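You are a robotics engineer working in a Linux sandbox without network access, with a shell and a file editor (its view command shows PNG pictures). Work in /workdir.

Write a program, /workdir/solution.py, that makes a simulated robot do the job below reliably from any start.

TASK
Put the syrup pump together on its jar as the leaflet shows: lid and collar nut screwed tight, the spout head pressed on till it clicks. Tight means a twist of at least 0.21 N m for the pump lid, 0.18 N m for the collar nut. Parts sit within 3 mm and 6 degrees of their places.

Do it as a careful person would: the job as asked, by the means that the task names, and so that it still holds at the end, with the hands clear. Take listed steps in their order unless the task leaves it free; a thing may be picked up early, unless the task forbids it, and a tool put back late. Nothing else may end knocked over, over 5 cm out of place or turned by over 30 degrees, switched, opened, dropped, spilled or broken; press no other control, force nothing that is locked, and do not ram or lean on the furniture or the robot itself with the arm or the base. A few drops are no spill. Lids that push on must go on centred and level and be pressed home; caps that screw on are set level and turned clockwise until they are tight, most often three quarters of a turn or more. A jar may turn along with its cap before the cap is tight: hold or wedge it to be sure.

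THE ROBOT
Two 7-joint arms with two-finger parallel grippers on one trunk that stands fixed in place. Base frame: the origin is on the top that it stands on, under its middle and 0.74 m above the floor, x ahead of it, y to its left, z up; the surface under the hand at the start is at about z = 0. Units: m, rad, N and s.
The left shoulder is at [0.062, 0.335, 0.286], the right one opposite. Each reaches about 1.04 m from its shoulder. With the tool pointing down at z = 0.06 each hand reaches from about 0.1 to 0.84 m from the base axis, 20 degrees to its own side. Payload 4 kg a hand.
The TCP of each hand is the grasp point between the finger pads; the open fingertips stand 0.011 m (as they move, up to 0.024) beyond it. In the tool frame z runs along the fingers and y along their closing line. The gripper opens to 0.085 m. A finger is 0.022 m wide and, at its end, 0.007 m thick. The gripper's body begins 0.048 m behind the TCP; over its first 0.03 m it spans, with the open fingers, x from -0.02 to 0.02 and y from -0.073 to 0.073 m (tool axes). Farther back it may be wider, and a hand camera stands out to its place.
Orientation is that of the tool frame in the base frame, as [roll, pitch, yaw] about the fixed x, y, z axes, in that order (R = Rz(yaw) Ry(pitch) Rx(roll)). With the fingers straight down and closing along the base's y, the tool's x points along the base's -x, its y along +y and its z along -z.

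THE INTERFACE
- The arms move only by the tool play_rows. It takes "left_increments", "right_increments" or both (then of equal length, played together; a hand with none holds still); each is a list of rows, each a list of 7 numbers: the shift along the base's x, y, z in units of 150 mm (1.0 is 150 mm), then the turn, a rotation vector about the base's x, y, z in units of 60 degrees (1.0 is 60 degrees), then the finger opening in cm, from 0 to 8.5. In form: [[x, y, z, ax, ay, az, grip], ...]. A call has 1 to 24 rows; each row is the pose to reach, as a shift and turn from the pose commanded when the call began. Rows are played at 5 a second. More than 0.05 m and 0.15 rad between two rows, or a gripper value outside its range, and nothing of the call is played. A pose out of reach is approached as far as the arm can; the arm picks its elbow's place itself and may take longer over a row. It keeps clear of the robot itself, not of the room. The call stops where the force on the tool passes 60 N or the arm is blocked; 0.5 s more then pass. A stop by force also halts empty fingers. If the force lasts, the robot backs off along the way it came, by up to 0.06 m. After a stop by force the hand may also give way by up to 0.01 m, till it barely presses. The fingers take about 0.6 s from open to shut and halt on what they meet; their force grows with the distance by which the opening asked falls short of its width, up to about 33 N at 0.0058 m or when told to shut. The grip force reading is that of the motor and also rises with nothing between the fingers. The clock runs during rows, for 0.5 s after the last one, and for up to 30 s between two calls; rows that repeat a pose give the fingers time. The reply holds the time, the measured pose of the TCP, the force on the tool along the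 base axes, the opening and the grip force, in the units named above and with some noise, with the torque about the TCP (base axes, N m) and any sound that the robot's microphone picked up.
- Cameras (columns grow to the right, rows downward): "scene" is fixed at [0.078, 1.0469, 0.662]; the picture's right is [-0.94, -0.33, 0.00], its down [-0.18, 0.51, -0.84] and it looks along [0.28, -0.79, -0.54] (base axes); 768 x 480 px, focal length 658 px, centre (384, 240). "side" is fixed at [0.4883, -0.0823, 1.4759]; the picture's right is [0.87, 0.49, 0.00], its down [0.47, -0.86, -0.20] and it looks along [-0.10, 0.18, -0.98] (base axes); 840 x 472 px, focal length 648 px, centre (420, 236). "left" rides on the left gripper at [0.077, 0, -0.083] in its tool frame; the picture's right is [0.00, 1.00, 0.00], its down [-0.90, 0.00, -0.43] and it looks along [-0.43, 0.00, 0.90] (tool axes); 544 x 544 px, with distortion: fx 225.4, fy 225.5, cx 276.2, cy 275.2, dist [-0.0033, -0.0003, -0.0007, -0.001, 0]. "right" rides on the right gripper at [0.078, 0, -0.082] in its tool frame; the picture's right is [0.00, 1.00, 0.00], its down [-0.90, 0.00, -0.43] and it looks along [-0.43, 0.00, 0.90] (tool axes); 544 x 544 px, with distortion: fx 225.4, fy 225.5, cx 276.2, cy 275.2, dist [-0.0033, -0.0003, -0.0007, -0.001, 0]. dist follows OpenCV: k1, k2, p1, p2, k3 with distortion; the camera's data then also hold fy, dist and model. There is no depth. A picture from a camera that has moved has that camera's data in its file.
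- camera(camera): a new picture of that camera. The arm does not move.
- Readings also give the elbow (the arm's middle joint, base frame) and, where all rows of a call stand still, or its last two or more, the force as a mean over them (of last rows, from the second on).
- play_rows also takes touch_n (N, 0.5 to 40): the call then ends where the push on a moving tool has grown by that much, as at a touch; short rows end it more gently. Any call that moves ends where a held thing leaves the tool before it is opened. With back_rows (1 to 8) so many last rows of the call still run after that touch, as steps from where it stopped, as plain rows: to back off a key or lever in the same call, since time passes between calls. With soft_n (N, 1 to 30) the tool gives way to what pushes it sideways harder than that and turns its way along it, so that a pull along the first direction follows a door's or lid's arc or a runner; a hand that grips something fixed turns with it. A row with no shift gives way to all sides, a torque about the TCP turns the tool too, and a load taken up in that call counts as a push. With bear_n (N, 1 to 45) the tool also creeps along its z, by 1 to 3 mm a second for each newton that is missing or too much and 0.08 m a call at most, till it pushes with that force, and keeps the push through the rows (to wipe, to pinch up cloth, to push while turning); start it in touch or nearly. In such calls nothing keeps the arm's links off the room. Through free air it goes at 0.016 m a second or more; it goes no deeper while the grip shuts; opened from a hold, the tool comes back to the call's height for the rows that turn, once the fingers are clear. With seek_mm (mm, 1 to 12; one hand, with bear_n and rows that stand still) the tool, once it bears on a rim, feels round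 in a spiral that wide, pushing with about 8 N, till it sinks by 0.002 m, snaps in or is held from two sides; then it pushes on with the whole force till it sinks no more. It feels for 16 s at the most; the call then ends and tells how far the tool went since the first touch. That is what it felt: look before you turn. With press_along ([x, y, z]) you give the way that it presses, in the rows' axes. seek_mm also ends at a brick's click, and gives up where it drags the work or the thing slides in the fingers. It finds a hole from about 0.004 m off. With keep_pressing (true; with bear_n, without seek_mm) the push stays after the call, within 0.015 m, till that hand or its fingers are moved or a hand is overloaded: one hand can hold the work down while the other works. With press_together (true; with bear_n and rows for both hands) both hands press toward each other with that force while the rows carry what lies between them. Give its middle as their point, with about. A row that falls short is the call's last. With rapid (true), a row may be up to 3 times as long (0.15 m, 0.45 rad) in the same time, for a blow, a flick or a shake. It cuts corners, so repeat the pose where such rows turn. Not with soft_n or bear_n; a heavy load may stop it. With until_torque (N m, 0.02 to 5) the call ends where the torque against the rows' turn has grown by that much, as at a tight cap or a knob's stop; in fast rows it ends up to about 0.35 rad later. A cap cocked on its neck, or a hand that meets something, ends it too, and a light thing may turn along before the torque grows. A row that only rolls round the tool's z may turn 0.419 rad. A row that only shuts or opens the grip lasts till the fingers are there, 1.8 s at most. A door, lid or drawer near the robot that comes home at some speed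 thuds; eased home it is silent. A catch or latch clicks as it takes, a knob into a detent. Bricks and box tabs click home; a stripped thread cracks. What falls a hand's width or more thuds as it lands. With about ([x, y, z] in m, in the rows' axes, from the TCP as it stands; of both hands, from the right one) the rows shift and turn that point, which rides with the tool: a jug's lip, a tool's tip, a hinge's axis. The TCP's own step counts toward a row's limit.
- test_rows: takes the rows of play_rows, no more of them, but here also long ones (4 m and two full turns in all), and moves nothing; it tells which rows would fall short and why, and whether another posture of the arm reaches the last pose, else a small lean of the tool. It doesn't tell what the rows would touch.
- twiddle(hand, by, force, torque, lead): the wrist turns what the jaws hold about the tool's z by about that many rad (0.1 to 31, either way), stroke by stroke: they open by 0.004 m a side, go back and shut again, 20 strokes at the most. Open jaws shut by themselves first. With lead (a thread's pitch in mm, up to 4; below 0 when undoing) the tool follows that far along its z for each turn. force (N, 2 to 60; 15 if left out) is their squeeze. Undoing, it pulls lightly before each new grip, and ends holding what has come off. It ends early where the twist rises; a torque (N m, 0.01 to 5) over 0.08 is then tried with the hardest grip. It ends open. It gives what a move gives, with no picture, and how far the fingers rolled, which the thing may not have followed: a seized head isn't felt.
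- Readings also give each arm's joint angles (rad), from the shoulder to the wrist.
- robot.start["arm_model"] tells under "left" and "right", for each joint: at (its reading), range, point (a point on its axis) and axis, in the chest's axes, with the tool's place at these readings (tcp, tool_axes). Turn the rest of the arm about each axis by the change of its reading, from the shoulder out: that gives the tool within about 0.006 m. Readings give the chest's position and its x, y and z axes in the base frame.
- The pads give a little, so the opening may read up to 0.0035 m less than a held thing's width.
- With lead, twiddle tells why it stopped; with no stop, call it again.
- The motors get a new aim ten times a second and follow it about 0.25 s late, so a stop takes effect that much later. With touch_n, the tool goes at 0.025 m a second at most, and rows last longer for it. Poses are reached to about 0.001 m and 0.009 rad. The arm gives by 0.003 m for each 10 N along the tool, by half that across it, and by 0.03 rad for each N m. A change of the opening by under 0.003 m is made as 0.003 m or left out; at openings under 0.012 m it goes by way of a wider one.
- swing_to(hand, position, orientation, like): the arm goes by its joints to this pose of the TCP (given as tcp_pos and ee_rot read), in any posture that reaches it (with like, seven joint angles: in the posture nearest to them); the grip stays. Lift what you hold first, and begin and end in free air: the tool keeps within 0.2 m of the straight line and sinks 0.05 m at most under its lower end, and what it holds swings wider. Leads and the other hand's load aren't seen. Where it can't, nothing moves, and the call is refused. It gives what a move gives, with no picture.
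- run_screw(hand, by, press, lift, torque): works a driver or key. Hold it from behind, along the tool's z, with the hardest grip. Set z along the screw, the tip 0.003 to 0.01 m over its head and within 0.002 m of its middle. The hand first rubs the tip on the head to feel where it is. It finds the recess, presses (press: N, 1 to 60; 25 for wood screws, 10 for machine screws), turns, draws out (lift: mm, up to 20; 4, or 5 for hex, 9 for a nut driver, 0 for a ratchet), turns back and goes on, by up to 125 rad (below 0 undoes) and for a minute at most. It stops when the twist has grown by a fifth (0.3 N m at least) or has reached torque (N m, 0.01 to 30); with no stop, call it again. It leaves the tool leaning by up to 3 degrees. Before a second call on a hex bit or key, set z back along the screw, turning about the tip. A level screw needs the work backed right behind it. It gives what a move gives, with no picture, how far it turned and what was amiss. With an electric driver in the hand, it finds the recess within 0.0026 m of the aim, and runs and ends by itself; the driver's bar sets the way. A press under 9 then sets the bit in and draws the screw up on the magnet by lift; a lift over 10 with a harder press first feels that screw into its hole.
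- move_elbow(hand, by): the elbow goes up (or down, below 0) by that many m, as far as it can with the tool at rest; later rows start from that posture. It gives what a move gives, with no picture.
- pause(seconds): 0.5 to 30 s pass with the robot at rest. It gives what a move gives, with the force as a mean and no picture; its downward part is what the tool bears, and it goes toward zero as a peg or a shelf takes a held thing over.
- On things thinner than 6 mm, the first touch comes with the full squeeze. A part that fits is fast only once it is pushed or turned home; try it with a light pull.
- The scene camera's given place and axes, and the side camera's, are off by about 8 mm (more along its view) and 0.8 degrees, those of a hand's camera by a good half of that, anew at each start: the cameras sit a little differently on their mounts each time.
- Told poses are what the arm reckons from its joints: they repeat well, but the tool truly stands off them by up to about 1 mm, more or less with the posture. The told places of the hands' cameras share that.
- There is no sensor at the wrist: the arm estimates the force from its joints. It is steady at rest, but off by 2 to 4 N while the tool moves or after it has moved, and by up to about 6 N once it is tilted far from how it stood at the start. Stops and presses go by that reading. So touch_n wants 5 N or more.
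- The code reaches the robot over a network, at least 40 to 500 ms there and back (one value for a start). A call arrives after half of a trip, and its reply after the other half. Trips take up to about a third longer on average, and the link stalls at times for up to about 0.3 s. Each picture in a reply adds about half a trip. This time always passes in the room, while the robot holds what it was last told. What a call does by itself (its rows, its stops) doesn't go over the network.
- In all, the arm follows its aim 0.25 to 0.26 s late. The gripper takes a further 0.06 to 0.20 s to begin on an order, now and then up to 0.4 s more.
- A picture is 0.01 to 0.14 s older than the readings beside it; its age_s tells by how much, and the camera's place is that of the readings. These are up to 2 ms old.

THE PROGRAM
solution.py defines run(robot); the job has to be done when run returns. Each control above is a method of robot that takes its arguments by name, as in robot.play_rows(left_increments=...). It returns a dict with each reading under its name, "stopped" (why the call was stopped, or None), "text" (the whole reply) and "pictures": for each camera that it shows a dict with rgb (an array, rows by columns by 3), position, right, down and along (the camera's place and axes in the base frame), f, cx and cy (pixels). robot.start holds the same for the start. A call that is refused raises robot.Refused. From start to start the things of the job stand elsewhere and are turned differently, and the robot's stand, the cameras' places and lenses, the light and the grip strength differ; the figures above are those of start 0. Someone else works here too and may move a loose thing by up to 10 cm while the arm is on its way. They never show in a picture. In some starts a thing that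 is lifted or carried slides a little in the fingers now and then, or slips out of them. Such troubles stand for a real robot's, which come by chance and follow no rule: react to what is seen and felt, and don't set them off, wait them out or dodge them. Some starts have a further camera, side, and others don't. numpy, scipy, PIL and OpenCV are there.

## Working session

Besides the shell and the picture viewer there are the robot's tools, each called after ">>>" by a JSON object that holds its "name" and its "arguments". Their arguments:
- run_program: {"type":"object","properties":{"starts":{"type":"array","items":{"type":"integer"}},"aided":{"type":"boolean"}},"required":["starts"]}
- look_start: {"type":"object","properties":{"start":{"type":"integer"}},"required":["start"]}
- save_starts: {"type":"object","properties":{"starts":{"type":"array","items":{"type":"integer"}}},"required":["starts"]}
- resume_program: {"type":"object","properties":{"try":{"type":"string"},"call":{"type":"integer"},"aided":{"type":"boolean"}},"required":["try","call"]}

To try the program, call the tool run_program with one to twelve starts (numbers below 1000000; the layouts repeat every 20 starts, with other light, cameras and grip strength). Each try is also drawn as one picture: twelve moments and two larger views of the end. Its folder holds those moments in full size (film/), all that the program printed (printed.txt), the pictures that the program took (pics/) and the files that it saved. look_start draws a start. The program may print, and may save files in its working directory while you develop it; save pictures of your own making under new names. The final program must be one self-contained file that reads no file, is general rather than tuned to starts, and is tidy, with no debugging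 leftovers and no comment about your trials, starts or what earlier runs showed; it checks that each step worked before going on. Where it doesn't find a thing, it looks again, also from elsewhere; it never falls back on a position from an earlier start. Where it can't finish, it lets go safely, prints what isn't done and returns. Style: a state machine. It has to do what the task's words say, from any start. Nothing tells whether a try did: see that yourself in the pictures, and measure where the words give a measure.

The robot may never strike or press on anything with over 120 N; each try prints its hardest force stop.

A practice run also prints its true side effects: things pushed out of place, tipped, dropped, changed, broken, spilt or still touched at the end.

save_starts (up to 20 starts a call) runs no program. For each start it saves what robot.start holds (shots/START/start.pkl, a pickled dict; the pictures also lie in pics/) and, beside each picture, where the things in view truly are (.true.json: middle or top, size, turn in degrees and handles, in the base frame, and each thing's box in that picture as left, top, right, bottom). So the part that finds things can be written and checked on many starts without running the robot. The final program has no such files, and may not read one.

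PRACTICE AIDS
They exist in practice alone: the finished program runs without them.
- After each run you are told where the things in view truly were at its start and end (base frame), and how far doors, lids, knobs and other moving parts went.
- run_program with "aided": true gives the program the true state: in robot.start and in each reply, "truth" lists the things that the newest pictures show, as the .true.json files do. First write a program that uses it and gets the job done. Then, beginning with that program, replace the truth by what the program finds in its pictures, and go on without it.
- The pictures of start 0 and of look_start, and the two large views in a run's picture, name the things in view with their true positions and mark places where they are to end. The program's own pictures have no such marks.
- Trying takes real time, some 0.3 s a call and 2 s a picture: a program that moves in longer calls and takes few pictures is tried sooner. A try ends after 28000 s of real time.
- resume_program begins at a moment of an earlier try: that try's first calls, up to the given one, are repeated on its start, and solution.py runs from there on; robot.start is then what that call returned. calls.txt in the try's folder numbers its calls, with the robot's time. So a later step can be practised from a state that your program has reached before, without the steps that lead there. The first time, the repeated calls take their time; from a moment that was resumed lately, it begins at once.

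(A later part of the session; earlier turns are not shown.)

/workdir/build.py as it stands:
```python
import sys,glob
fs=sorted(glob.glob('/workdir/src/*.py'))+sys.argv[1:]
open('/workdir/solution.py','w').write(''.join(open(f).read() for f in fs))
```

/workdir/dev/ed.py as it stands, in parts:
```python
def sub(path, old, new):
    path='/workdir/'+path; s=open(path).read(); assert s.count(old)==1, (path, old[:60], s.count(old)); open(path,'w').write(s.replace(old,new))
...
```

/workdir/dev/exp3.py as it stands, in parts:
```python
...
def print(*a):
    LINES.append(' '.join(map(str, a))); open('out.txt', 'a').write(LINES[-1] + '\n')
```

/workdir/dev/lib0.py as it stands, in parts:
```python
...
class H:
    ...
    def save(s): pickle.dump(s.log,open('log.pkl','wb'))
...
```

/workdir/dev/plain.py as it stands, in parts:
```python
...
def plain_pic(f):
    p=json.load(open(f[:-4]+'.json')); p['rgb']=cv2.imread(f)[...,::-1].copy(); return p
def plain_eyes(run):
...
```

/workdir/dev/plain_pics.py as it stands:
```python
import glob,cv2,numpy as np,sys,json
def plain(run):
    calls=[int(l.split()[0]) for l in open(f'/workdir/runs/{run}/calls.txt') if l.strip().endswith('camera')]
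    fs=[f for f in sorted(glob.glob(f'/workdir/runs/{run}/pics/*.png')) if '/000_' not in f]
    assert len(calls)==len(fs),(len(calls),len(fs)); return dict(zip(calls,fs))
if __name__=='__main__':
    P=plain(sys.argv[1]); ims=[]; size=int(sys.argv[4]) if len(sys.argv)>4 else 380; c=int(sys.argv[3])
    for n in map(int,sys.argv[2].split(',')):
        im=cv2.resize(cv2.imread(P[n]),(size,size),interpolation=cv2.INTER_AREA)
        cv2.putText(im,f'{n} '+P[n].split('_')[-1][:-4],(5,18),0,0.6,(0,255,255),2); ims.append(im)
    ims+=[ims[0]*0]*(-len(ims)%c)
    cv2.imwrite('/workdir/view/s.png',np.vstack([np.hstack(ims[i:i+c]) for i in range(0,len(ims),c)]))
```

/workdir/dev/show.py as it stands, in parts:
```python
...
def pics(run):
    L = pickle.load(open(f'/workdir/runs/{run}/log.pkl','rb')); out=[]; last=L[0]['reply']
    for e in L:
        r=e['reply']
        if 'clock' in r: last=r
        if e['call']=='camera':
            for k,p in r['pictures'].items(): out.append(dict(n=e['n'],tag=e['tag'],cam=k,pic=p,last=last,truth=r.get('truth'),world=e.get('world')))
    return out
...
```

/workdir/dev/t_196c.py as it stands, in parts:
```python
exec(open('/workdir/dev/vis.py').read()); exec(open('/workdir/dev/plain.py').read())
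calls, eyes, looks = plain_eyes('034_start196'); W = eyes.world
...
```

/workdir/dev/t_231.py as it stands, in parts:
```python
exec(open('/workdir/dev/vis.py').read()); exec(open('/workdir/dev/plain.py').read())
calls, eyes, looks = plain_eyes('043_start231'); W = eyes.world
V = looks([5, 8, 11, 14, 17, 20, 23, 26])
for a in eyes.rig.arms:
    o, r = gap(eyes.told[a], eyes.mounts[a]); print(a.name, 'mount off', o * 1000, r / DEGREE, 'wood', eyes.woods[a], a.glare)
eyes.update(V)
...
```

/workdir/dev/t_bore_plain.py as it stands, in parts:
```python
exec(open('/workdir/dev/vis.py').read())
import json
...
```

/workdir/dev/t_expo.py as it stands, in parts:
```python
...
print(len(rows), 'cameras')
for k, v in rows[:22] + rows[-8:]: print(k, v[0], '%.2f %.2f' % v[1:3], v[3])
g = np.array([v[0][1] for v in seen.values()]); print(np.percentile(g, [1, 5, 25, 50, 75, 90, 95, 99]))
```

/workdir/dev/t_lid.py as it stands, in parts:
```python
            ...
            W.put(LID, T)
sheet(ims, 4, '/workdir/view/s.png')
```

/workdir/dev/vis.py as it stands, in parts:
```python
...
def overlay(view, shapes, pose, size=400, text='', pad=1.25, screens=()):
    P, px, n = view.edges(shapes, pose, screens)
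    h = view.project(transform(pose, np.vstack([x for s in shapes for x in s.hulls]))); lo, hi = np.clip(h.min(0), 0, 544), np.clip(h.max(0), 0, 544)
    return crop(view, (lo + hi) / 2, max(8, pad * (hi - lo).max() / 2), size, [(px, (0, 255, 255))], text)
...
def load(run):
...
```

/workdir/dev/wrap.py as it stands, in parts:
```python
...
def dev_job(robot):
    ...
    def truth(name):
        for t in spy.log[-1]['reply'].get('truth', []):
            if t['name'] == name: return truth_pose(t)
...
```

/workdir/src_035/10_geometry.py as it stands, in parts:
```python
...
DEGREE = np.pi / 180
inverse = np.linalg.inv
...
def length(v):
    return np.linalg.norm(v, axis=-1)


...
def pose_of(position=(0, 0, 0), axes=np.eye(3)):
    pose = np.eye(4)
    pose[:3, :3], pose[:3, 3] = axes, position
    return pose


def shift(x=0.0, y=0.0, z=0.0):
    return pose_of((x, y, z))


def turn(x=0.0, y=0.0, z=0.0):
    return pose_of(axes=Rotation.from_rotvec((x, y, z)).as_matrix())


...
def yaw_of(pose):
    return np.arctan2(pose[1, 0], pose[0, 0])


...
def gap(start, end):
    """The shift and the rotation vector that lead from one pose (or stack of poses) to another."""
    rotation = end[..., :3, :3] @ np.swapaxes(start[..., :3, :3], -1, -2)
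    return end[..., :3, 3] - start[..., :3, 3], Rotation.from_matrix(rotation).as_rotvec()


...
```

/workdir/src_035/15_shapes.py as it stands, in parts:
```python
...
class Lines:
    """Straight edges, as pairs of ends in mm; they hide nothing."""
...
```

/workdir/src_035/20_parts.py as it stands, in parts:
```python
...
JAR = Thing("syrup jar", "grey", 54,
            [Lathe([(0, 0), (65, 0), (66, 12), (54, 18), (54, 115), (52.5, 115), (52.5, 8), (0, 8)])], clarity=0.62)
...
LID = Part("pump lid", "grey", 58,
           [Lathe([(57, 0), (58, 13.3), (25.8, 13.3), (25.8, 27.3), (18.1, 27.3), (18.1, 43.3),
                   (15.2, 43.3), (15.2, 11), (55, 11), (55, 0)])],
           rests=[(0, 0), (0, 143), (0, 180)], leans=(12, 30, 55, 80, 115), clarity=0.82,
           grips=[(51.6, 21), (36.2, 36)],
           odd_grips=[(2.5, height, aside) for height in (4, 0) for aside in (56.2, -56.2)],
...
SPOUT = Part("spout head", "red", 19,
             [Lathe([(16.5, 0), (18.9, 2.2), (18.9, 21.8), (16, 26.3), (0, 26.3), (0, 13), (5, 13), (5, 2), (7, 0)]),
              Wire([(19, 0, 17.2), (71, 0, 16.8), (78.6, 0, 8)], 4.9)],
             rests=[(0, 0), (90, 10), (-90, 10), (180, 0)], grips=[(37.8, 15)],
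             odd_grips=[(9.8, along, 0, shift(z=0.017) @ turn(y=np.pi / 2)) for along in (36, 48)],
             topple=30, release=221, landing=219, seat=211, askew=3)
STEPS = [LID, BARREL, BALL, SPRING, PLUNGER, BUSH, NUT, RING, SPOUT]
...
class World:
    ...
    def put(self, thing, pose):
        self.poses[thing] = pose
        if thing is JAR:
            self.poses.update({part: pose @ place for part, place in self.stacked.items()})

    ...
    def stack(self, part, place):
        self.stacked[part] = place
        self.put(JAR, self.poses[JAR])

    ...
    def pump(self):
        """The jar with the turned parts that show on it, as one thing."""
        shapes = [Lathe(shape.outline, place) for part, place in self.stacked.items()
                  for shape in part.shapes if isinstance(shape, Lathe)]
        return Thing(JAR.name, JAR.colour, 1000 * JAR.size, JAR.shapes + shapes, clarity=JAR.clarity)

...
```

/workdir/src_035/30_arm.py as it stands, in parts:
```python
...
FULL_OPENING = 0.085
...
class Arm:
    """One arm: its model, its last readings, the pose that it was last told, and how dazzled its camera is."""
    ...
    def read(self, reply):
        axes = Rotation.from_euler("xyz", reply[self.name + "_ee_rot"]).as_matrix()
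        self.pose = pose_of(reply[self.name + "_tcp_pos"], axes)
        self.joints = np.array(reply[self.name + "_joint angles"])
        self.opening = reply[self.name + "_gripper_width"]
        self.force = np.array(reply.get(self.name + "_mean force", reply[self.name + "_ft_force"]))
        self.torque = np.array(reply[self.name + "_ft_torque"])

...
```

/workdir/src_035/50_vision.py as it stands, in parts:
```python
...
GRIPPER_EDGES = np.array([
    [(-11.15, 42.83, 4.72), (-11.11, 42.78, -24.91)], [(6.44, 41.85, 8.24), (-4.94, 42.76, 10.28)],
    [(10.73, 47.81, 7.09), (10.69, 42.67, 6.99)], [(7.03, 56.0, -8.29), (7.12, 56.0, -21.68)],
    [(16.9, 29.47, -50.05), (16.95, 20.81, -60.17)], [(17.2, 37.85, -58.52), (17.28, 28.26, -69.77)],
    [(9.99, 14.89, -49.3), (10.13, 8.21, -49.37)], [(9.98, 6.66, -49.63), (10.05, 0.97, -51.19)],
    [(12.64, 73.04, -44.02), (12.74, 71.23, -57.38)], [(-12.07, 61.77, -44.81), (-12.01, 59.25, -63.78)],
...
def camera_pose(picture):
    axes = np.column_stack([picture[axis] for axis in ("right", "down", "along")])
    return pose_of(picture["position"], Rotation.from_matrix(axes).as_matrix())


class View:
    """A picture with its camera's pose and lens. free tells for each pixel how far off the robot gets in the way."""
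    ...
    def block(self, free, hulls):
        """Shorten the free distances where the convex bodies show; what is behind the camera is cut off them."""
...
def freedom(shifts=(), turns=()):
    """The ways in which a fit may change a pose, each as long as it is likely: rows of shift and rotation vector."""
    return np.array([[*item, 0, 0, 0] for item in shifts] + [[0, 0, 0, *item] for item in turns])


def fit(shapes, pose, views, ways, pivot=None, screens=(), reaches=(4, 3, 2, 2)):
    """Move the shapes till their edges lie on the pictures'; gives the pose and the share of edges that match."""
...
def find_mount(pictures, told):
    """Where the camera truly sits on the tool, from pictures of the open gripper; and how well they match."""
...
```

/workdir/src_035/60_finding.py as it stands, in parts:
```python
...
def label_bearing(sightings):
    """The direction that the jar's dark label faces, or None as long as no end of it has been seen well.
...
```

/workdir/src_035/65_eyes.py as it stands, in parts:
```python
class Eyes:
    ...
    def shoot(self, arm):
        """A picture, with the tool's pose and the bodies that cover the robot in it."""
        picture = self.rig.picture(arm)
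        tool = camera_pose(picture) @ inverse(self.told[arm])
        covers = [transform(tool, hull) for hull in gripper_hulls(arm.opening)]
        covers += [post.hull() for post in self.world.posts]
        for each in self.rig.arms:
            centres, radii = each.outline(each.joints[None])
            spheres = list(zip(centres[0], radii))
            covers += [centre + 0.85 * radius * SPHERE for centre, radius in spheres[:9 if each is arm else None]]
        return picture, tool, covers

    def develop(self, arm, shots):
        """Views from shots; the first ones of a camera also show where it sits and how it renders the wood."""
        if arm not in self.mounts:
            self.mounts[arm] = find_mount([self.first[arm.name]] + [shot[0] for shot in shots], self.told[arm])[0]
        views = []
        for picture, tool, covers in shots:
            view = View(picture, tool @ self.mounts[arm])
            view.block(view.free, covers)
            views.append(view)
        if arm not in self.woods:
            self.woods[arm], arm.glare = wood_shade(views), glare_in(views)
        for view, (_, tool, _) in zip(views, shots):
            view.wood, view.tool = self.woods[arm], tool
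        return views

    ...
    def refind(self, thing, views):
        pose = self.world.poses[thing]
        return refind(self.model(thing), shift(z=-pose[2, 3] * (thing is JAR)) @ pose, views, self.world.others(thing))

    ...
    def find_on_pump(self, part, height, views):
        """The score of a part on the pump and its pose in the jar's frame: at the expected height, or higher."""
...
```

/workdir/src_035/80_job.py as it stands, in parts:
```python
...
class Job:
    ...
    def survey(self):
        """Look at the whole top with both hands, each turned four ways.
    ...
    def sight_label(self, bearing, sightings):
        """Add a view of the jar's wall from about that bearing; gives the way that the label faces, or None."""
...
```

```bash
cd /workdir && sed -n 1,192p src/50_vision.py
```

```text
# ----------------------------------------------------------------------------
# Vision: pictures of the hand cameras, and fitting the shapes' edges to them
# ----------------------------------------------------------------------------

SAMPLE_PIXELS, NEAR = 2.5, 0.01

# Each colour as ranges of blue against red, of green and of lightness, all counted from the wood of the top.
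COLOURS = {"grey": [(0.1, 0.8), (-0.23, 0.14), (-9, 9)], "white": [(0.1, 0.8), (-0.23, 0.14), (-0.35, 9)],
           "black": [(-0.2, 0.8), (-0.23, 0.14), (-9, -0.3)], "blue": [(0.65, 9), (-0.4, 0.1), (-9, 9)],
           "green": [(0.2, 1.2), (0.17, 9), (-9, 9)], "yellow": [(-9, -0.1), (0.08, 9), (-9, 9)],
           "red": [(-9, -0.1), (-9, -0.17), (-9, 9)], "wood": [(-0.35, 0.28), (-0.2, 0.2), (-9, 9)]}

# Straight edges on one side of the open gripper, in the tool frame (mm); they show where the camera sits.
GRIPPER_EDGES = np.array([
    [(-11.15, 42.83, 4.72), (-11.11, 42.78, -24.91)], [(6.44, 41.85, 8.24), (-4.94, 42.76, 10.28)],
    [(10.73, 47.81, 7.09), (10.69, 42.67, 6.99)], [(7.03, 56.0, -8.29), (7.12, 56.0, -21.68)],
    [(16.9, 29.47, -50.05), (16.95, 20.81, -60.17)], [(17.2, 37.85, -58.52), (17.28, 28.26, -69.77)],
    [(9.99, 14.89, -49.3), (10.13, 8.21, -49.37)], [(9.98, 6.66, -49.63), (10.05, 0.97, -51.19)],
    [(12.64, 73.04, -44.02), (12.74, 71.23, -57.38)], [(-12.07, 61.77, -44.81), (-12.01, 59.25, -63.78)],
    [(6.89, 66.18, -33.71), (6.99, 61.11, -31.96)]])


def gripper_hulls(opening):
    """Convex bodies, in the tool frame, that cover the gripper as its own camera sees it."""
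    half, tip = 500 * opening, 1000 * tip_depth(opening)
    pad = [(11, y, z) for y in (half, half + 7) for z in (tip - 3, tip - 38)] + [(7, half, tip), (7, half + 7, tip)]
    finger = [(7, y, z) for y in (half + 3, half + 14) for z in (tip - 6, tip - 50)]
    links = [(17, half + 1, tip - 43), (17, half + 9, tip - 39), (13, half + 27, tip - 45), (13, half + 32, tip - 50),
             (13, 72, -90), (17, 6.5, -77), (-17, 6.5, -77)]
    palm = [(10, 0, -49), (10, 17, -49), (18, 22, -60), (30, 30, -85), (30, 0, -85)]
    return [np.vstack([body, np.multiply(body, (-1, 1, 1))]) * (1, side, 1) / 1000
            for body in (pad, finger, links, palm) for side in (1, -1)]


def camera_pose(picture):
    axes = np.column_stack([picture[axis] for axis in ("right", "down", "along")])
    return pose_of(picture["position"], Rotation.from_matrix(axes).as_matrix())


class View:
    """A picture with its camera's pose and lens. free tells for each pixel how far off the robot gets in the way."""

    def __init__(self, picture, pose):
        self.pose, self.eye = pose, pose[:3, 3]
        self.focal = np.array([picture["f"], picture.get("fy", picture["f"])])
        self.centre = np.array([picture["cx"], picture["cy"]])
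        self.distortion = picture.get("dist", [0] * 5)
        self.tones = cv2.GaussianBlur(np.asarray(picture["rgb"], np.float32), (0, 0), 0.6)
        self.free = np.pad(np.full(np.subtract(self.tones.shape[:2], 6), np.inf, np.float32), 3)
        self.wood, self.maps = np.zeros(3), {}

    def shades(self):
        """For each pixel how blue against red, how green and how light it is."""
        return np.log(self.tones + 8) @ np.array([(-1, -0.5, 1 / 3), (0, 1, 1 / 3), (1, -0.5, 1 / 3)], np.float32)

    def tint(self, colour):
        """For each pixel how far it has that colour, from 0 to 1."""
        if colour not in self.maps:
            low, high = np.transpose(COLOURS[colour])
            shades = self.shades() - self.wood
            within = np.clip(np.minimum(shades - low, high - shades) / (0.18, 0.1, 0.35), 0, 1)
            self.maps[colour] = within.prod(axis=2).astype(np.float32)
        return self.maps[colour]

    def grain(self, blur):
        """For each pixel the way that edges run there, as a vector of twice their angle; faint ones keep it short."""
        if blur not in self.maps:
            across, down = (cv2.Scharr(self.tones, cv2.CV_32F, *order, scale=1 / 32) for order in ((1, 0), (0, 1)))
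            tensor = np.stack([across ** 2 - down ** 2, 2 * across * down, across ** 2 + down ** 2], axis=2).sum(axis=3)
            tensor = cv2.GaussianBlur(tensor, (0, 0), blur)
            self.maps[blur] = (tensor[..., :2] / (tensor[..., 2:] + 80 / blur)).astype(np.float16)
        return self.maps[blur]

    def block(self, free, hulls):
        """Shorten the free distances where the convex bodies show; what is behind the camera is cut off them."""
        layer = np.full_like(free, np.inf)
        for distance, hull in sorted(((length(hull - self.eye).min(), hull) for hull in hulls), key=score_of)[::-1]:
            depth = (hull - self.eye) @ self.pose[:3, 2] - NEAR
            front = depth > 0
            if front.any():
                share = depth[front, None] / (depth[front, None] - depth[~front])
                cuts = hull[front, None] + share[..., None] * (hull[~front] - hull[front, None])
                pixels = self.project(np.vstack([hull[front], cuts.reshape(-1, 3)]))
                corners = cv2.convexHull(np.clip(pixels, -3e4, 3e4).round().astype(np.int32))
                cv2.fillConvexPoly(layer, corners, float(distance))
                cv2.polylines(layer, [corners], True, float(distance), 2)
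        return np.minimum(free, layer, out=free)

    def project(self, points):
        local = (points - self.eye) @ self.pose[:3, :3]
        x, y = np.moveaxis(local[..., :2] / np.maximum(local[..., 2:], 0.003), -1, 0)
        k1, k2, p1, p2, k3 = self.distortion
        r2 = x * x + y * y
        near = r2 < 5
        swell = 1 + near * (r2 * (k1 + r2 * (k2 + r2 * k3)) + 2 * p1 * y + 2 * p2 * x)
        return np.stack([x * swell + near * p2 * r2, y * swell + near * p1 * r2], axis=-1) * self.focal + self.centre

    def edges(self, shapes, pose, screens=()):
        """The shapes' edge points in sight: in the room, in the picture, and their normals in the picture."""
        eye = transform(inverse(pose), self.eye)
        spacing = SAMPLE_PIXELS * length(eye - shapes[0].skin.mean(axis=0)) / self.focal[0]
        points, tangents = joined([shape.edges(eye, spacing) for shape in shapes])
        for shape in shapes:
            seen = ~shape.hides(points, eye)
            points, tangents = points[seen], tangents[seen]
        points, tangents = transform(pose, points), tangents @ pose[:3, :3].T
        pixels = self.project(points)
        along = unit(self.project(points + 1e-4 * tangents) - pixels)
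        seen = self.sees(points, screens)
        return points[seen], pixels[seen], along[seen, ::-1] * (1, -1)

    def sees(self, points, screens=()):
        """Which points are in the picture and hidden neither by the robot nor by the screens: (thing, pose) pairs."""
        rays, distances = unit(points - self.eye), length(points - self.eye)
        seen = (look_up(self.free, self.project(points)) > distances) & (rays @ self.pose[:3, 2] * distances > NEAR)
        for thing, pose in screens:
            passing = length(np.cross(rays, transform(pose, thing.centre) - self.eye))
            near = np.flatnonzero(seen & (passing < thing.reach))
            for shape in thing.shapes if len(near) else ():
                seen[near] &= ~shape.hides(transform(inverse(pose), points[near]), transform(inverse(pose), self.eye))
        return seen

    def nearest_edges(self, pixels, normals, reach):
        """How far along each normal the picture has its likeliest edge, and how much that edge counts."""
        offsets = np.arange(-2 * reach - 2, 2 * reach + 3) / 2
        across = np.array([-1, 0, 1])[:, None, None] * normals[:, ::-1] * (1, -1)
        spots = ((pixels + across)[:, :, None] + offsets[:, None] * normals[:, None]).astype(np.float32)
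        strips = cv2.remap(self.tones, spots.reshape(-1, len(offsets), 2), None, cv2.INTER_CUBIC)
        strips = strips.reshape(3, len(pixels), -1, 3)
        profile = strips.mean(axis=0)
        slope = length(profile[:, 2:] - profile[:, :-2])
        askew = length(strips[2] - strips[0])[:, 2:-2] / 2
        before, here, after = slope[:, :-2], slope[:, 1:-1], slope[:, 2:]
        worth = (here >= before) * (here > after) * here ** 2 / (here ** 2 + (2 * askew) ** 2 + 10 ** 2)
        best = np.arange(len(pixels)), np.argmax(worth * np.sqrt(here) * np.exp(-(offsets[2:-2] / reach) ** 2), axis=1)
        peak = (after - before)[best] / np.maximum(2 * here - before - after, 1e-6)[best] / 4
        return offsets[2:-2][best[1]] + np.clip(peak, -0.25, 0.25), worth[best]

    def sensitivity(self, points, normals):
        """Pixels that edge points move along their normals for each metre along the base axes."""
        moves = self.project(points + 1e-5 * np.eye(3)[:, None]) - self.project(points)
        return np.sum(moves * normals, axis=2).T / 1e-5


def look_up(image, pixels):
    columns, rows = np.moveaxis(np.clip(np.rint(pixels), 0, np.subtract(image.shape[1::-1], 1)).astype(int), -1, 0)
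    return image[rows, columns]


def freedom(shifts=(), turns=()):
    """The ways in which a fit may change a pose, each as long as it is likely: rows of shift and rotation vector."""
    return np.array([[*item, 0, 0, 0] for item in shifts] + [[0, 0, 0, *item] for item in turns])


def fit(shapes, pose, views, ways, pivot=None, screens=(), reaches=(4, 3, 2, 2)):
    """Move the shapes till their edges lie on the pictures'; gives the pose and the share of edges that match."""
    pivot = transform(pose, shapes[0].skin.mean(axis=0)) if pivot is None else pivot
    amounts, now, match = np.zeros(len(ways)), pose, 0.0
    for reach in reaches:
        pieces = []
        for view in views:
            points, pixels, normals = view.edges(shapes, now, screens)
            if len(points):
                pull = view.sensitivity(points, normals)
                slopes = np.hstack([pull, np.cross(points - pivot, pull)]) @ ways.T
                pieces.append((slopes, *view.nearest_edges(pixels, normals, reach)))
        if not pieces:
            return pose, 0.0
        slopes, offsets, worth = joined(pieces)
        step = np.zeros(len(ways))
        for tolerance in reach * np.array([0.6, 0.4, 0.3, 0.25, 0.25]):
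            weights = worth / (1 + ((offsets - slopes @ step) / tolerance) ** 2) ** 2
            weighed = slopes.T * weights
            step = np.linalg.solve(weighed @ slopes + np.eye(len(ways)), weighed @ offsets - amounts)
        amounts += step
        offset, rotation = np.split(amounts @ ways, 2)
        now = pose_of(pivot + offset) @ turn(*rotation) @ pose_of(-pivot) @ pose
        match = np.sum(worth * np.exp(-((offsets - slopes @ step) / 0.8) ** 2)) / (len(worth) + 10)
    return now, match


def find_mount(pictures, told):
    """Where the camera truly sits on the tool, from pictures of the open gripper; and how well they match."""
    views = [View(picture, told) for picture in pictures]
    shapes = [Lines(np.vstack([GRIPPER_EDGES, GRIPPER_EDGES * (1, -1, 1)]))]
    ways, pivot = freedom(0.005 * np.eye(3), 0.008 * np.eye(3)), told[:3, 3]
    guesses = [fit(shapes, pose_of(0.007 * np.subtract(offset, 1)), views[:2], ways, pivot, reaches=(20, 14, 9, 5, 3))
               for offset in np.ndindex(3, 3, 3)]
    pose, match = fit(shapes, max(guesses, key=lambda item: item[1])[0], views, ways, pivot, reaches=(3, 2, 2))
    return inverse(pose) @ told, match
```

```bash
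cd /workdir && export OMP_NUM_THREADS=1 && cat > dev/t_231b.py <<'E'
exec(open('/workdir/dev/vis.py').read()); exec(open('/workdir/dev/plain.py').read())
calls, eyes, looks = plain_eyes('043_start231'); F = plain('043_start231')
arm = eyes.rig.arms[1]; told = eyes.told[arm]; pics = [eyes.first['right']] + [plain_pic(F[c]) for c in (5, 8, 11, 14)]
views = [View(p, told) for p in pics]
for v, p in zip(views, pics): v.rgb = p['rgb']
shapes = [Lines(np.vstack([GRIPPER_EDGES, GRIPPER_EDGES * (1, -1, 1)]))]
ways, pivot = freedom(0.005 * np.eye(3), 0.008 * np.eye(3)), told[:3, 3]
print('told', told[:3, 3] * 1000, pics[0]['f'], pics[0]['cx'], pics[0]['cy'], pics[0]['dist'])
res = []
for offset in np.ndindex(5, 5, 5):
    pose, m = fit(shapes, pose_of(0.007 * np.subtract(offset, 2)), views[:2], ways, pivot, reaches=(20, 14, 9, 5, 3))
    res.append((m, offset, pose))
res.sort(key=score_of, reverse=True)
for m, offset, pose in res[:8]:
    p2, m2 = fit(shapes, pose, views, ways, pivot, reaches=(3, 2, 2)); o, r = gap(told, inverse(p2) @ told)
    print('%.2f %.2f' % (m, m2), offset, o * 1000, r / DEGREE)
M, match = find_mount(pics, told); print('find_mount', match, gap(told, M)[0] * 1000)
ims = [overlay(views[1], shapes, pose, 700, n) for n, pose in (('found', told @ inverse(M)), ('wide', res[0][2]))]
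cv2.imwrite('/workdir/view/s.png', np.hstack(ims)[..., ::-1])
E
python3 dev/t_231b.py
```

```text
told [ 77.2    0.27 -84.4 ] 225.4 276.2 275.2 [-0. -0. -0. -0.  0.]
0.84 0.83 (4, 2, 0) [-8.34  3.76 14.45] [ 0.03 -0.12 -0.09]
0.84 0.82 (3, 2, 0) [-8.34  3.76 14.46] [ 0.03 -0.12 -0.09]
0.84 0.83 (4, 1, 1) [-8.34  3.76 14.46] [ 0.03 -0.12 -0.09]
0.46 0.46 (3, 1, 0) [-7.61  9.97 15.63] [ 1.62 -1.4   2.38]
0.46 0.46 (4, 1, 0) [-7.66  9.98 15.6 ] [ 1.63 -1.36  2.39]
0.45 0.46 (3, 2, 1) [-7.94 10.04 15.38] [ 1.72 -1.12  2.36]
0.44 0.42 (3, 1, 1) [-9.84 -2.73  9.68] [-0.55  1.13 -3.33]
0.37 0.36 (2, 1, 0) [-4.59  5.59 14.39] [ 0.7  -1.26 -0.3 ]
find_mount 0.45572425530980737 [-7.94 10.04 15.38]
```

View /workdir/view/s.png

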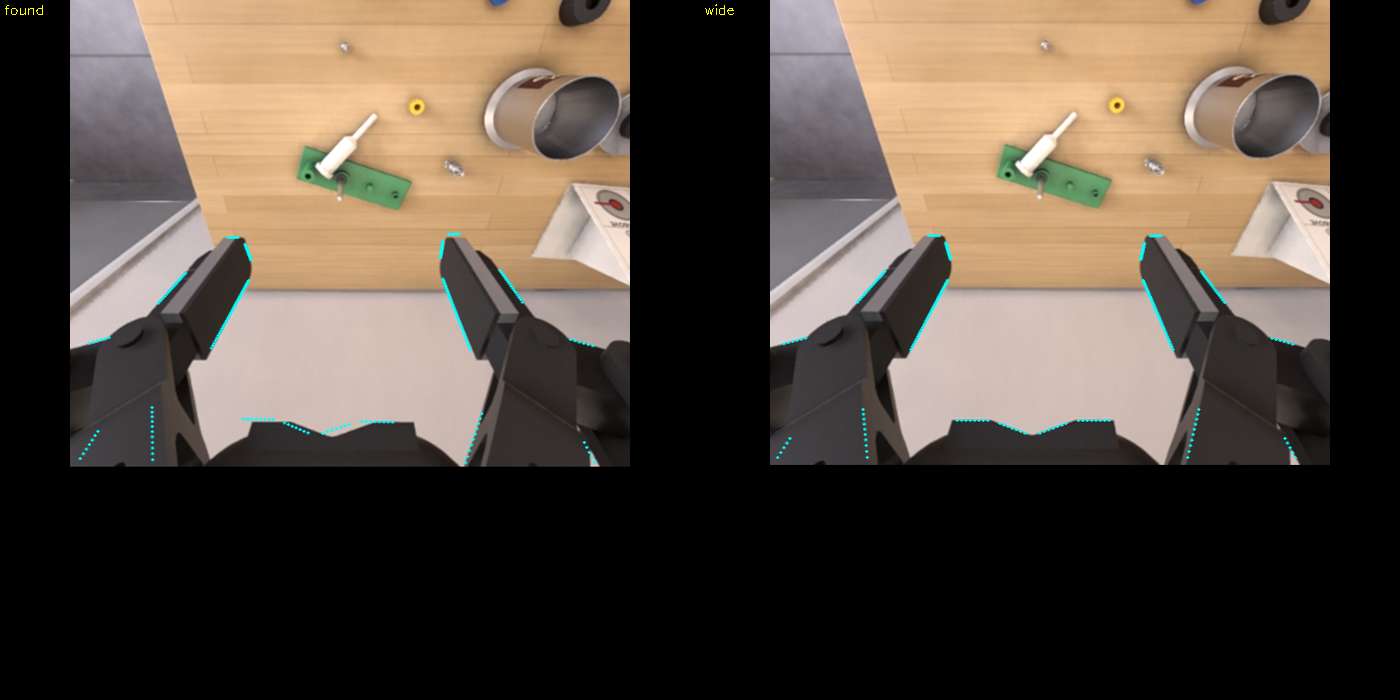

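```bash
cd /workdir && export OMP_NUM_THREADS=1 && cat > dev/t_mount.py <<'E'
exec(open('/workdir/dev/vis.py').read())
import time
srcs = {}
for f in glob.glob('/workdir/shots/*/start.pkl'): srcs[int(f.split('/')[-2])] = f
out = []; part = int(sys.argv[1])
shapes = [Lines(np.vstack([GRIPPER_EDGES, GRIPPER_EDGES * (1, -1, 1)]))]
for n, f in sorted(srcs.items())[part::2]:
    st = pickle.load(open(f, 'rb'))
    for side in ('left', 'right'):
        arm = Arm(side, st); pic = st['pictures'][side]; told = inverse(arm.pose) @ camera_pose(pic)
        views = [View(pic, told)]; ways, pivot = freedom(0.005 * np.eye(3), 0.008 * np.eye(3)), told[:3, 3]
        t0 = time.process_time(); M, m_old = find_mount([pic], told); t1 = time.process_time()
        res = []
        for o in np.ndindex(3, 3, 9):
            pose, m = fit(shapes, pose_of(told[:3, :3] @ (np.subtract(o, (1, 1, 4)) * 0.006)), views, ways, pivot, reaches=(20, 14, 9, 5, 3)); res.append((m, pose))
        m, pose = max(res, key=score_of); hits = sum(length(gap(pose, p)[0]) < 0.001 for _, p in res)
        second = max([mm for mm, p in res if length(gap(pose, p)[0]) > 0.002], default=0)
        pose, m = fit(shapes, pose, views, ways, pivot, reaches=(3, 2, 2)); N = inverse(pose) @ told
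        out.append((n, side == 'right', m_old, m, second, hits, *(inverse(told) @ N)[:3, 3] * 1000, length(gap(told, N)[1]) / DEGREE, length(gap(M, N)[0]) * 1000, t1 - t0, time.process_time() - t1))
np.save(f'/workdir/dev/mount{part}.npy', np.array(out, float))
E
(python3 dev/t_mount.py 0 & python3 dev/t_mount.py 1; wait); python3 - <<'E'
import numpy as np
np.set_printoptions(precision=2, suppress=True, linewidth=200)
A=np.vstack([np.load(f'/workdir/dev/mount{i}.npy') for i in (0,1)])
print(len(A)); print('n right m_old m second hits x y z rot diff t_old t_new')
print('std',A[:,6:9].std(0),'max',np.abs(A[:,6:10]).max(0),'times',A[:,11:].mean(0))
print('match pct',np.percentile(A[:,3],[0,1,5,50]),'second pct',np.percentile(A[:,4],[50,95,99,100]),'hits',np.percentile(A[:,5],[0,1,5,50]))
print(A[A[:,10]>0.5]); print(A[np.argsort(A[:,5])[:6]]); print(A[np.argsort(A[:,3]-A[:,4])[:6]])
E
```

```text
216
n right m_old m second hits x y z rot diff t_old t_new
std [2.94 2.64 5.19] max [ 7.75  8.   18.11  1.12] times [0.39 1.1 ]
match pct [0.65 0.7  0.77 0.87] second pct [0.38 0.5  0.54 0.55] hits [ 7.  9. 12. 18.]
[]
[[214.     0.     0.82   0.82   0.45   7.    -6.53   6.34  10.07   0.95   0.01   0.36   1.01]
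 [  0.     0.     0.78   0.78   0.49   9.    -4.98   0.33   8.08   0.33   0.     0.36   1.03]
 [  2.     1.     0.79   0.79   0.38   9.     6.79  -4.67   3.4    0.17   0.     0.36   1.02]
 [353.     0.     0.86   0.86   0.52   9.    -5.3    4.57   4.22   0.49   0.     0.42   1.1 ]
 [363.     0.     0.8    0.8    0.5    9.    -0.72  -1.14   7.39   0.36   0.     0.4    1.12]
 [302.     0.     0.77   0.77   0.47  10.     2.35  -4.09   0.02   0.49   0.     0.35   1.04]]
[[373.     1.     0.73   0.73   0.5   13.    -0.23   0.48   9.08   0.4    0.     0.35   1.01]
 [313.     0.     0.64   0.65   0.38  15.     0.79  -3.74  -1.18   0.72   0.02   0.36   1.04]
 [  0.     0.     0.78   0.78   0.49   9.    -4.98   0.33   8.08   0.33   0.     0.36   1.03]
 [363.     0.     0.8    0.8    0.5    9.    -0.72  -1.14   7.39   0.36   0.     0.4    1.12]
 [313.     1.     0.71   0.71   0.41  11.     0.72  -0.6    4.85   0.55   0.02   0.37   1.05]
 [322.     1.     0.84   0.84   0.54  17.     2.83   0.79  -4.71   0.61   0.     0.39   1.14]]
```

```bash
cd /workdir && export OMP_NUM_THREADS=1 && python3 - <<'E'
exec(open('dev/ed.py').read())
block('src/50_vision.py','def find_mount','    return inverse(pose) @ told, match\n','')  if False else None
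s=open('src/50_vision.py').read(); i=s.index('def find_mount')
s=s[:i]+'''def find_mount(pictures, told):
    """Where the camera truly sits on the tool, from pictures of the open gripper; it is most off along its view."""
    views = [View(picture, told) for picture in pictures]
    shapes = [Lines(np.vstack([GRIPPER_EDGES, GRIPPER_EDGES * (1, -1, 1)]))]
    ways, pivot = freedom(0.005 * np.eye(3), 0.008 * np.eye(3)), told[:3, 3]
    offsets = 0.006 * np.subtract(list(np.ndindex(5, 5, 9)), (2, 2, 4)) @ told[:3, :3].T
    guesses = [fit(shapes, pose_of(offset), views[:2], ways, pivot, reaches=(20, 14, 9, 5, 3)) for offset in offsets]
    pose = fit(shapes, max(guesses, key=lambda item: item[1])[0], views, ways, pivot, reaches=(3, 2, 2))[0]
    return inverse(pose) @ told
'''
open('src/50_vision.py','w').write(s)
sub('src/65_eyes.py','self.told[arm])[0]','self.told[arm])')
E
grep -n "find_mount" src/*.py dev/mock.py dev/vis.py dev/resume*.py dev/presets.py | cut -c1-150; time python3 dev/t_231.py | head -3
cat > dev/t_224.py <<'E'
exec(open('/workdir/dev/vis.py').read()); exec(open('/workdir/dev/plain.py').read())
calls, eyes, looks = plain_eyes('043_start224'); W = eyes.world
V = looks([5, 8, 11, 14, 17, 20, 23, 26][:0] or calls[:8])
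for a in eyes.rig.arms:
    o, r = gap(eyes.told[a], eyes.mounts[a]); print(a.name, 'mount off', o * 1000, r / DEGREE)
J = shift(0.174, -0.012, 0) @ turn(z=79 * DEGREE); W.put(JAR, J)
for p in STEPS[:-1]: W.stack(p, shift(z=p.seat))
S = []; ims = []
for c in (310, 313):
    v = looks([c])[0]; sc, pose = eyes.refind(JAR, [v]); S.append((v, pose)); r = label_bearing(S); r1 = label_bearing(S[-1:])
    print(c, pose[:3, 3] * 1000, 'eye bearing', np.arctan2(*(v.eye - pose[:3, 3])[1::-1]) / DEGREE, 'label', r and r / DEGREE + 90, r1 and r1 / DEGREE + 90)
    ims.append(overlay(v, W.pump().shapes, pose, 500, str(c)))
W.stack(SPOUT, shift(z=SPOUT.seat))
for g in ([338], [341], [338, 341]):
    views = looks(g, 0.048); W.put(JAR, J); W.put(JAR, eyes.refind(JAR, views)[1]); sc, pl = eyes.find_on_pump(SPOUT, SPOUT.seat, views)
    print(g, sc, pl[:3, 3] * 1000, 'yaw rel. true jar', yaw_of(pl) / DEGREE)
    if len(g) == 1: ims.append(overlay(views[0], SPOUT.shapes, W.poses[JAR] @ pl, 500, str(g)))
cv2.imwrite('/workdir/view/s.png', np.vstack([np.hstack(ims[:2]), np.hstack(ims[2:4])])[..., ::-1])
E
python3 dev/t_224.py; python3 dev/plain_pics.py 043_start224 300 1 >/dev/null; python3 dev/t_224.py >/dev/null
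```

```text
src/50_vision.py:184:def find_mount(pictures, told):
src/65_eyes.py:31:            self.mounts[arm] = find_mount([self.first[arm.name]] + [shot[0] for shot in shots], self.told[arm])
dev/vis.py:29:            MOUNT[run, c] = find_mount([st['pictures'][c]] + [p['pic'] for p in P if p['cam'] == c and p['last'][c + '_gripper_width'] >
left mount off [ 4.36 -0.13  2.82] [-0.49  0.05 -0.  ] wood [-0.51  0.04  5.01] 0.0
right mount off [-8.34  3.76 14.45] [ 0.03 -0.12 -0.09] wood [-0.53  0.04  5.08] 0.0
missing [] hunches []
left mount off [ 2.71 -1.54 -0.87] [-0.45  0.03 -0.81]
right mount off [-3.94 -1.91 -2.6 ] [-0.45 -0.19  0.06]
310 [175.49 -12.52   0.13] eye bearing 0.6055012671169501 label 441.0 441.0
313 [175.23 -12.35   0.08] eye bearing -8.196434934068565 label 441.0 440.0
[338] 1.2813163425660026 [  0.05  -0.28 210.95] yaw rel. true jar 3.802475321967072
[341] 1.6711557574422025 [  0.16  -0.   211.52] yaw rel. true jar 3.7366290249995218
[338, 341] 1.4282569650609713 [ -0.    -0.07 211.42] yaw rel. true jar 3.7315071747109743
real	0m45.108s
user	0m44.586s
sys	0m0.579s
```

View /workdir/view/s.png

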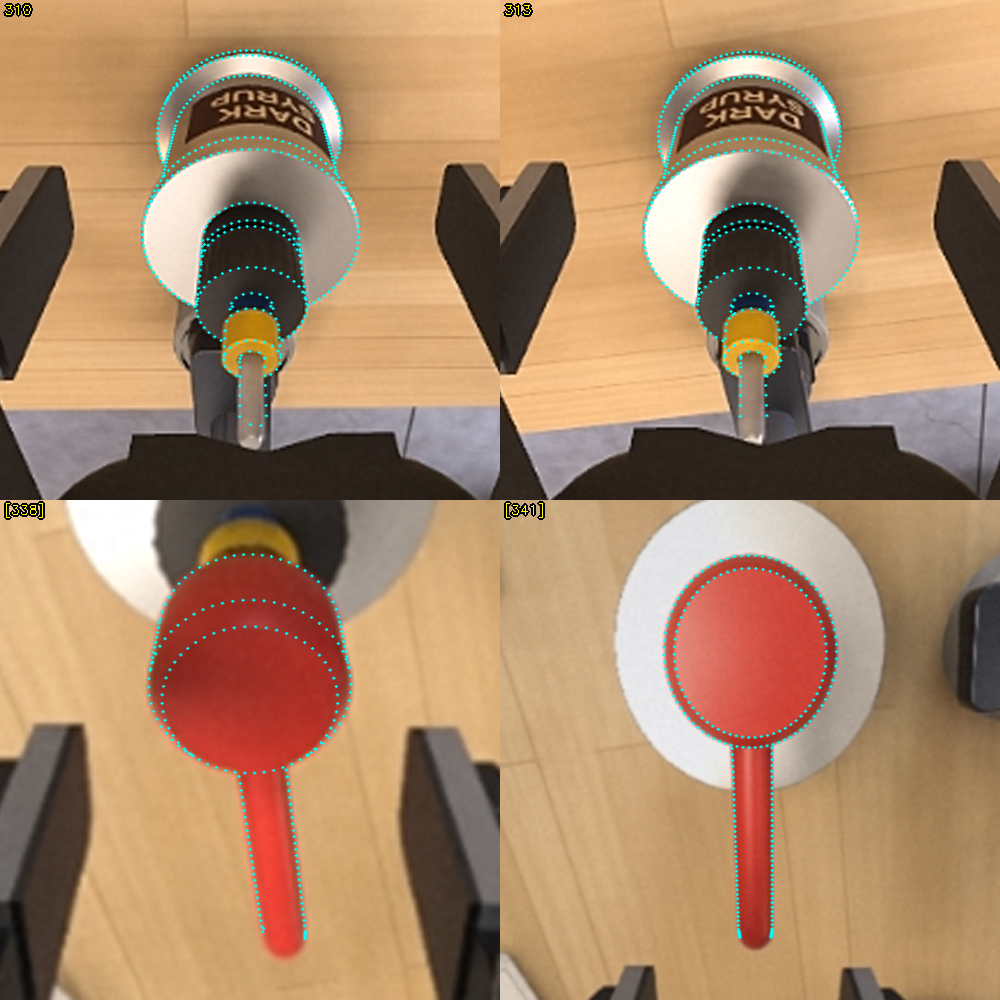

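```bash
cd /workdir && sed -i 's/> 0.084\], *told)\[0\]/XX/' dev/vis.py && sed -n 25,33p dev/vis.py | cut -c1-260; cat > dev/label_try.py <<'E'

def run(robot):
    job = dev_job(robot); G = globals()
    job.survey()
    job.world.stack(LID, shift(z=LID.seat)) if False else None
    S = []
    for arm in job.rig.arms: arm.order = FULL_OPENING
    tall = lambda b: job.sight_label(b, S)
    facing = next((r for r in (tall(b * np.pi / 4) for b in (0, 4, 2, 6, 1, 5, 3, 7)) if r is not None), None)
    first = len(S); kinds = ['first'] * first
    for name, aside in (('square', 0), ('end', -0.8), ('end', 0.8)):
        tall(facing + aside); kinds += [name] * (len(S) - len(kinds))
    T = job.spy.truth[JAR.name]
    for v, _ in S: v.maps = {}
    pickle.dump(dict(kinds=kinds, S=[(v.__dict__, p) for v, p in S], truth=T), open('label.pkl', 'wb'))
    print(kinds, T['yaw'])
E
python3 build.py dev/common.py dev/wrap.py dev/label_try.py
```

```text
    P = pics(run); st = pickle.load(open(f'/workdir/runs/{run}/log.pkl', 'rb'))[0]['reply']
    for c in ('left', 'right'):
        _TOLD[run, c] = inverse(tool_of(dict(last=st, cam=c))) @ camera_pose(st['pictures'][c])
        if (run, c) not in MOUNT:
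            MOUNT[run, c] = find_mount([st['pictures'][c]] + [p['pic'] for p in P if p['cam'] == c and p['last'][c + '_gripper_width'] > 0.084][:4], _TOLD[run, c])[0]
            pickle.dump(MOUNT, open('/workdir/dev/mount.pkl', 'wb'))
    for i, p in enumerate(P):
        p['run'], p['i'] = run, i; p['tool'] = camera_pose(p['pic']) @ inverse(_TOLD[run, p['cam']]); p['w'] = p['last'][p['cam'] + '_gripper_width']
        p['T'] = {t['name']: t for t in p['truth'] or []}
```

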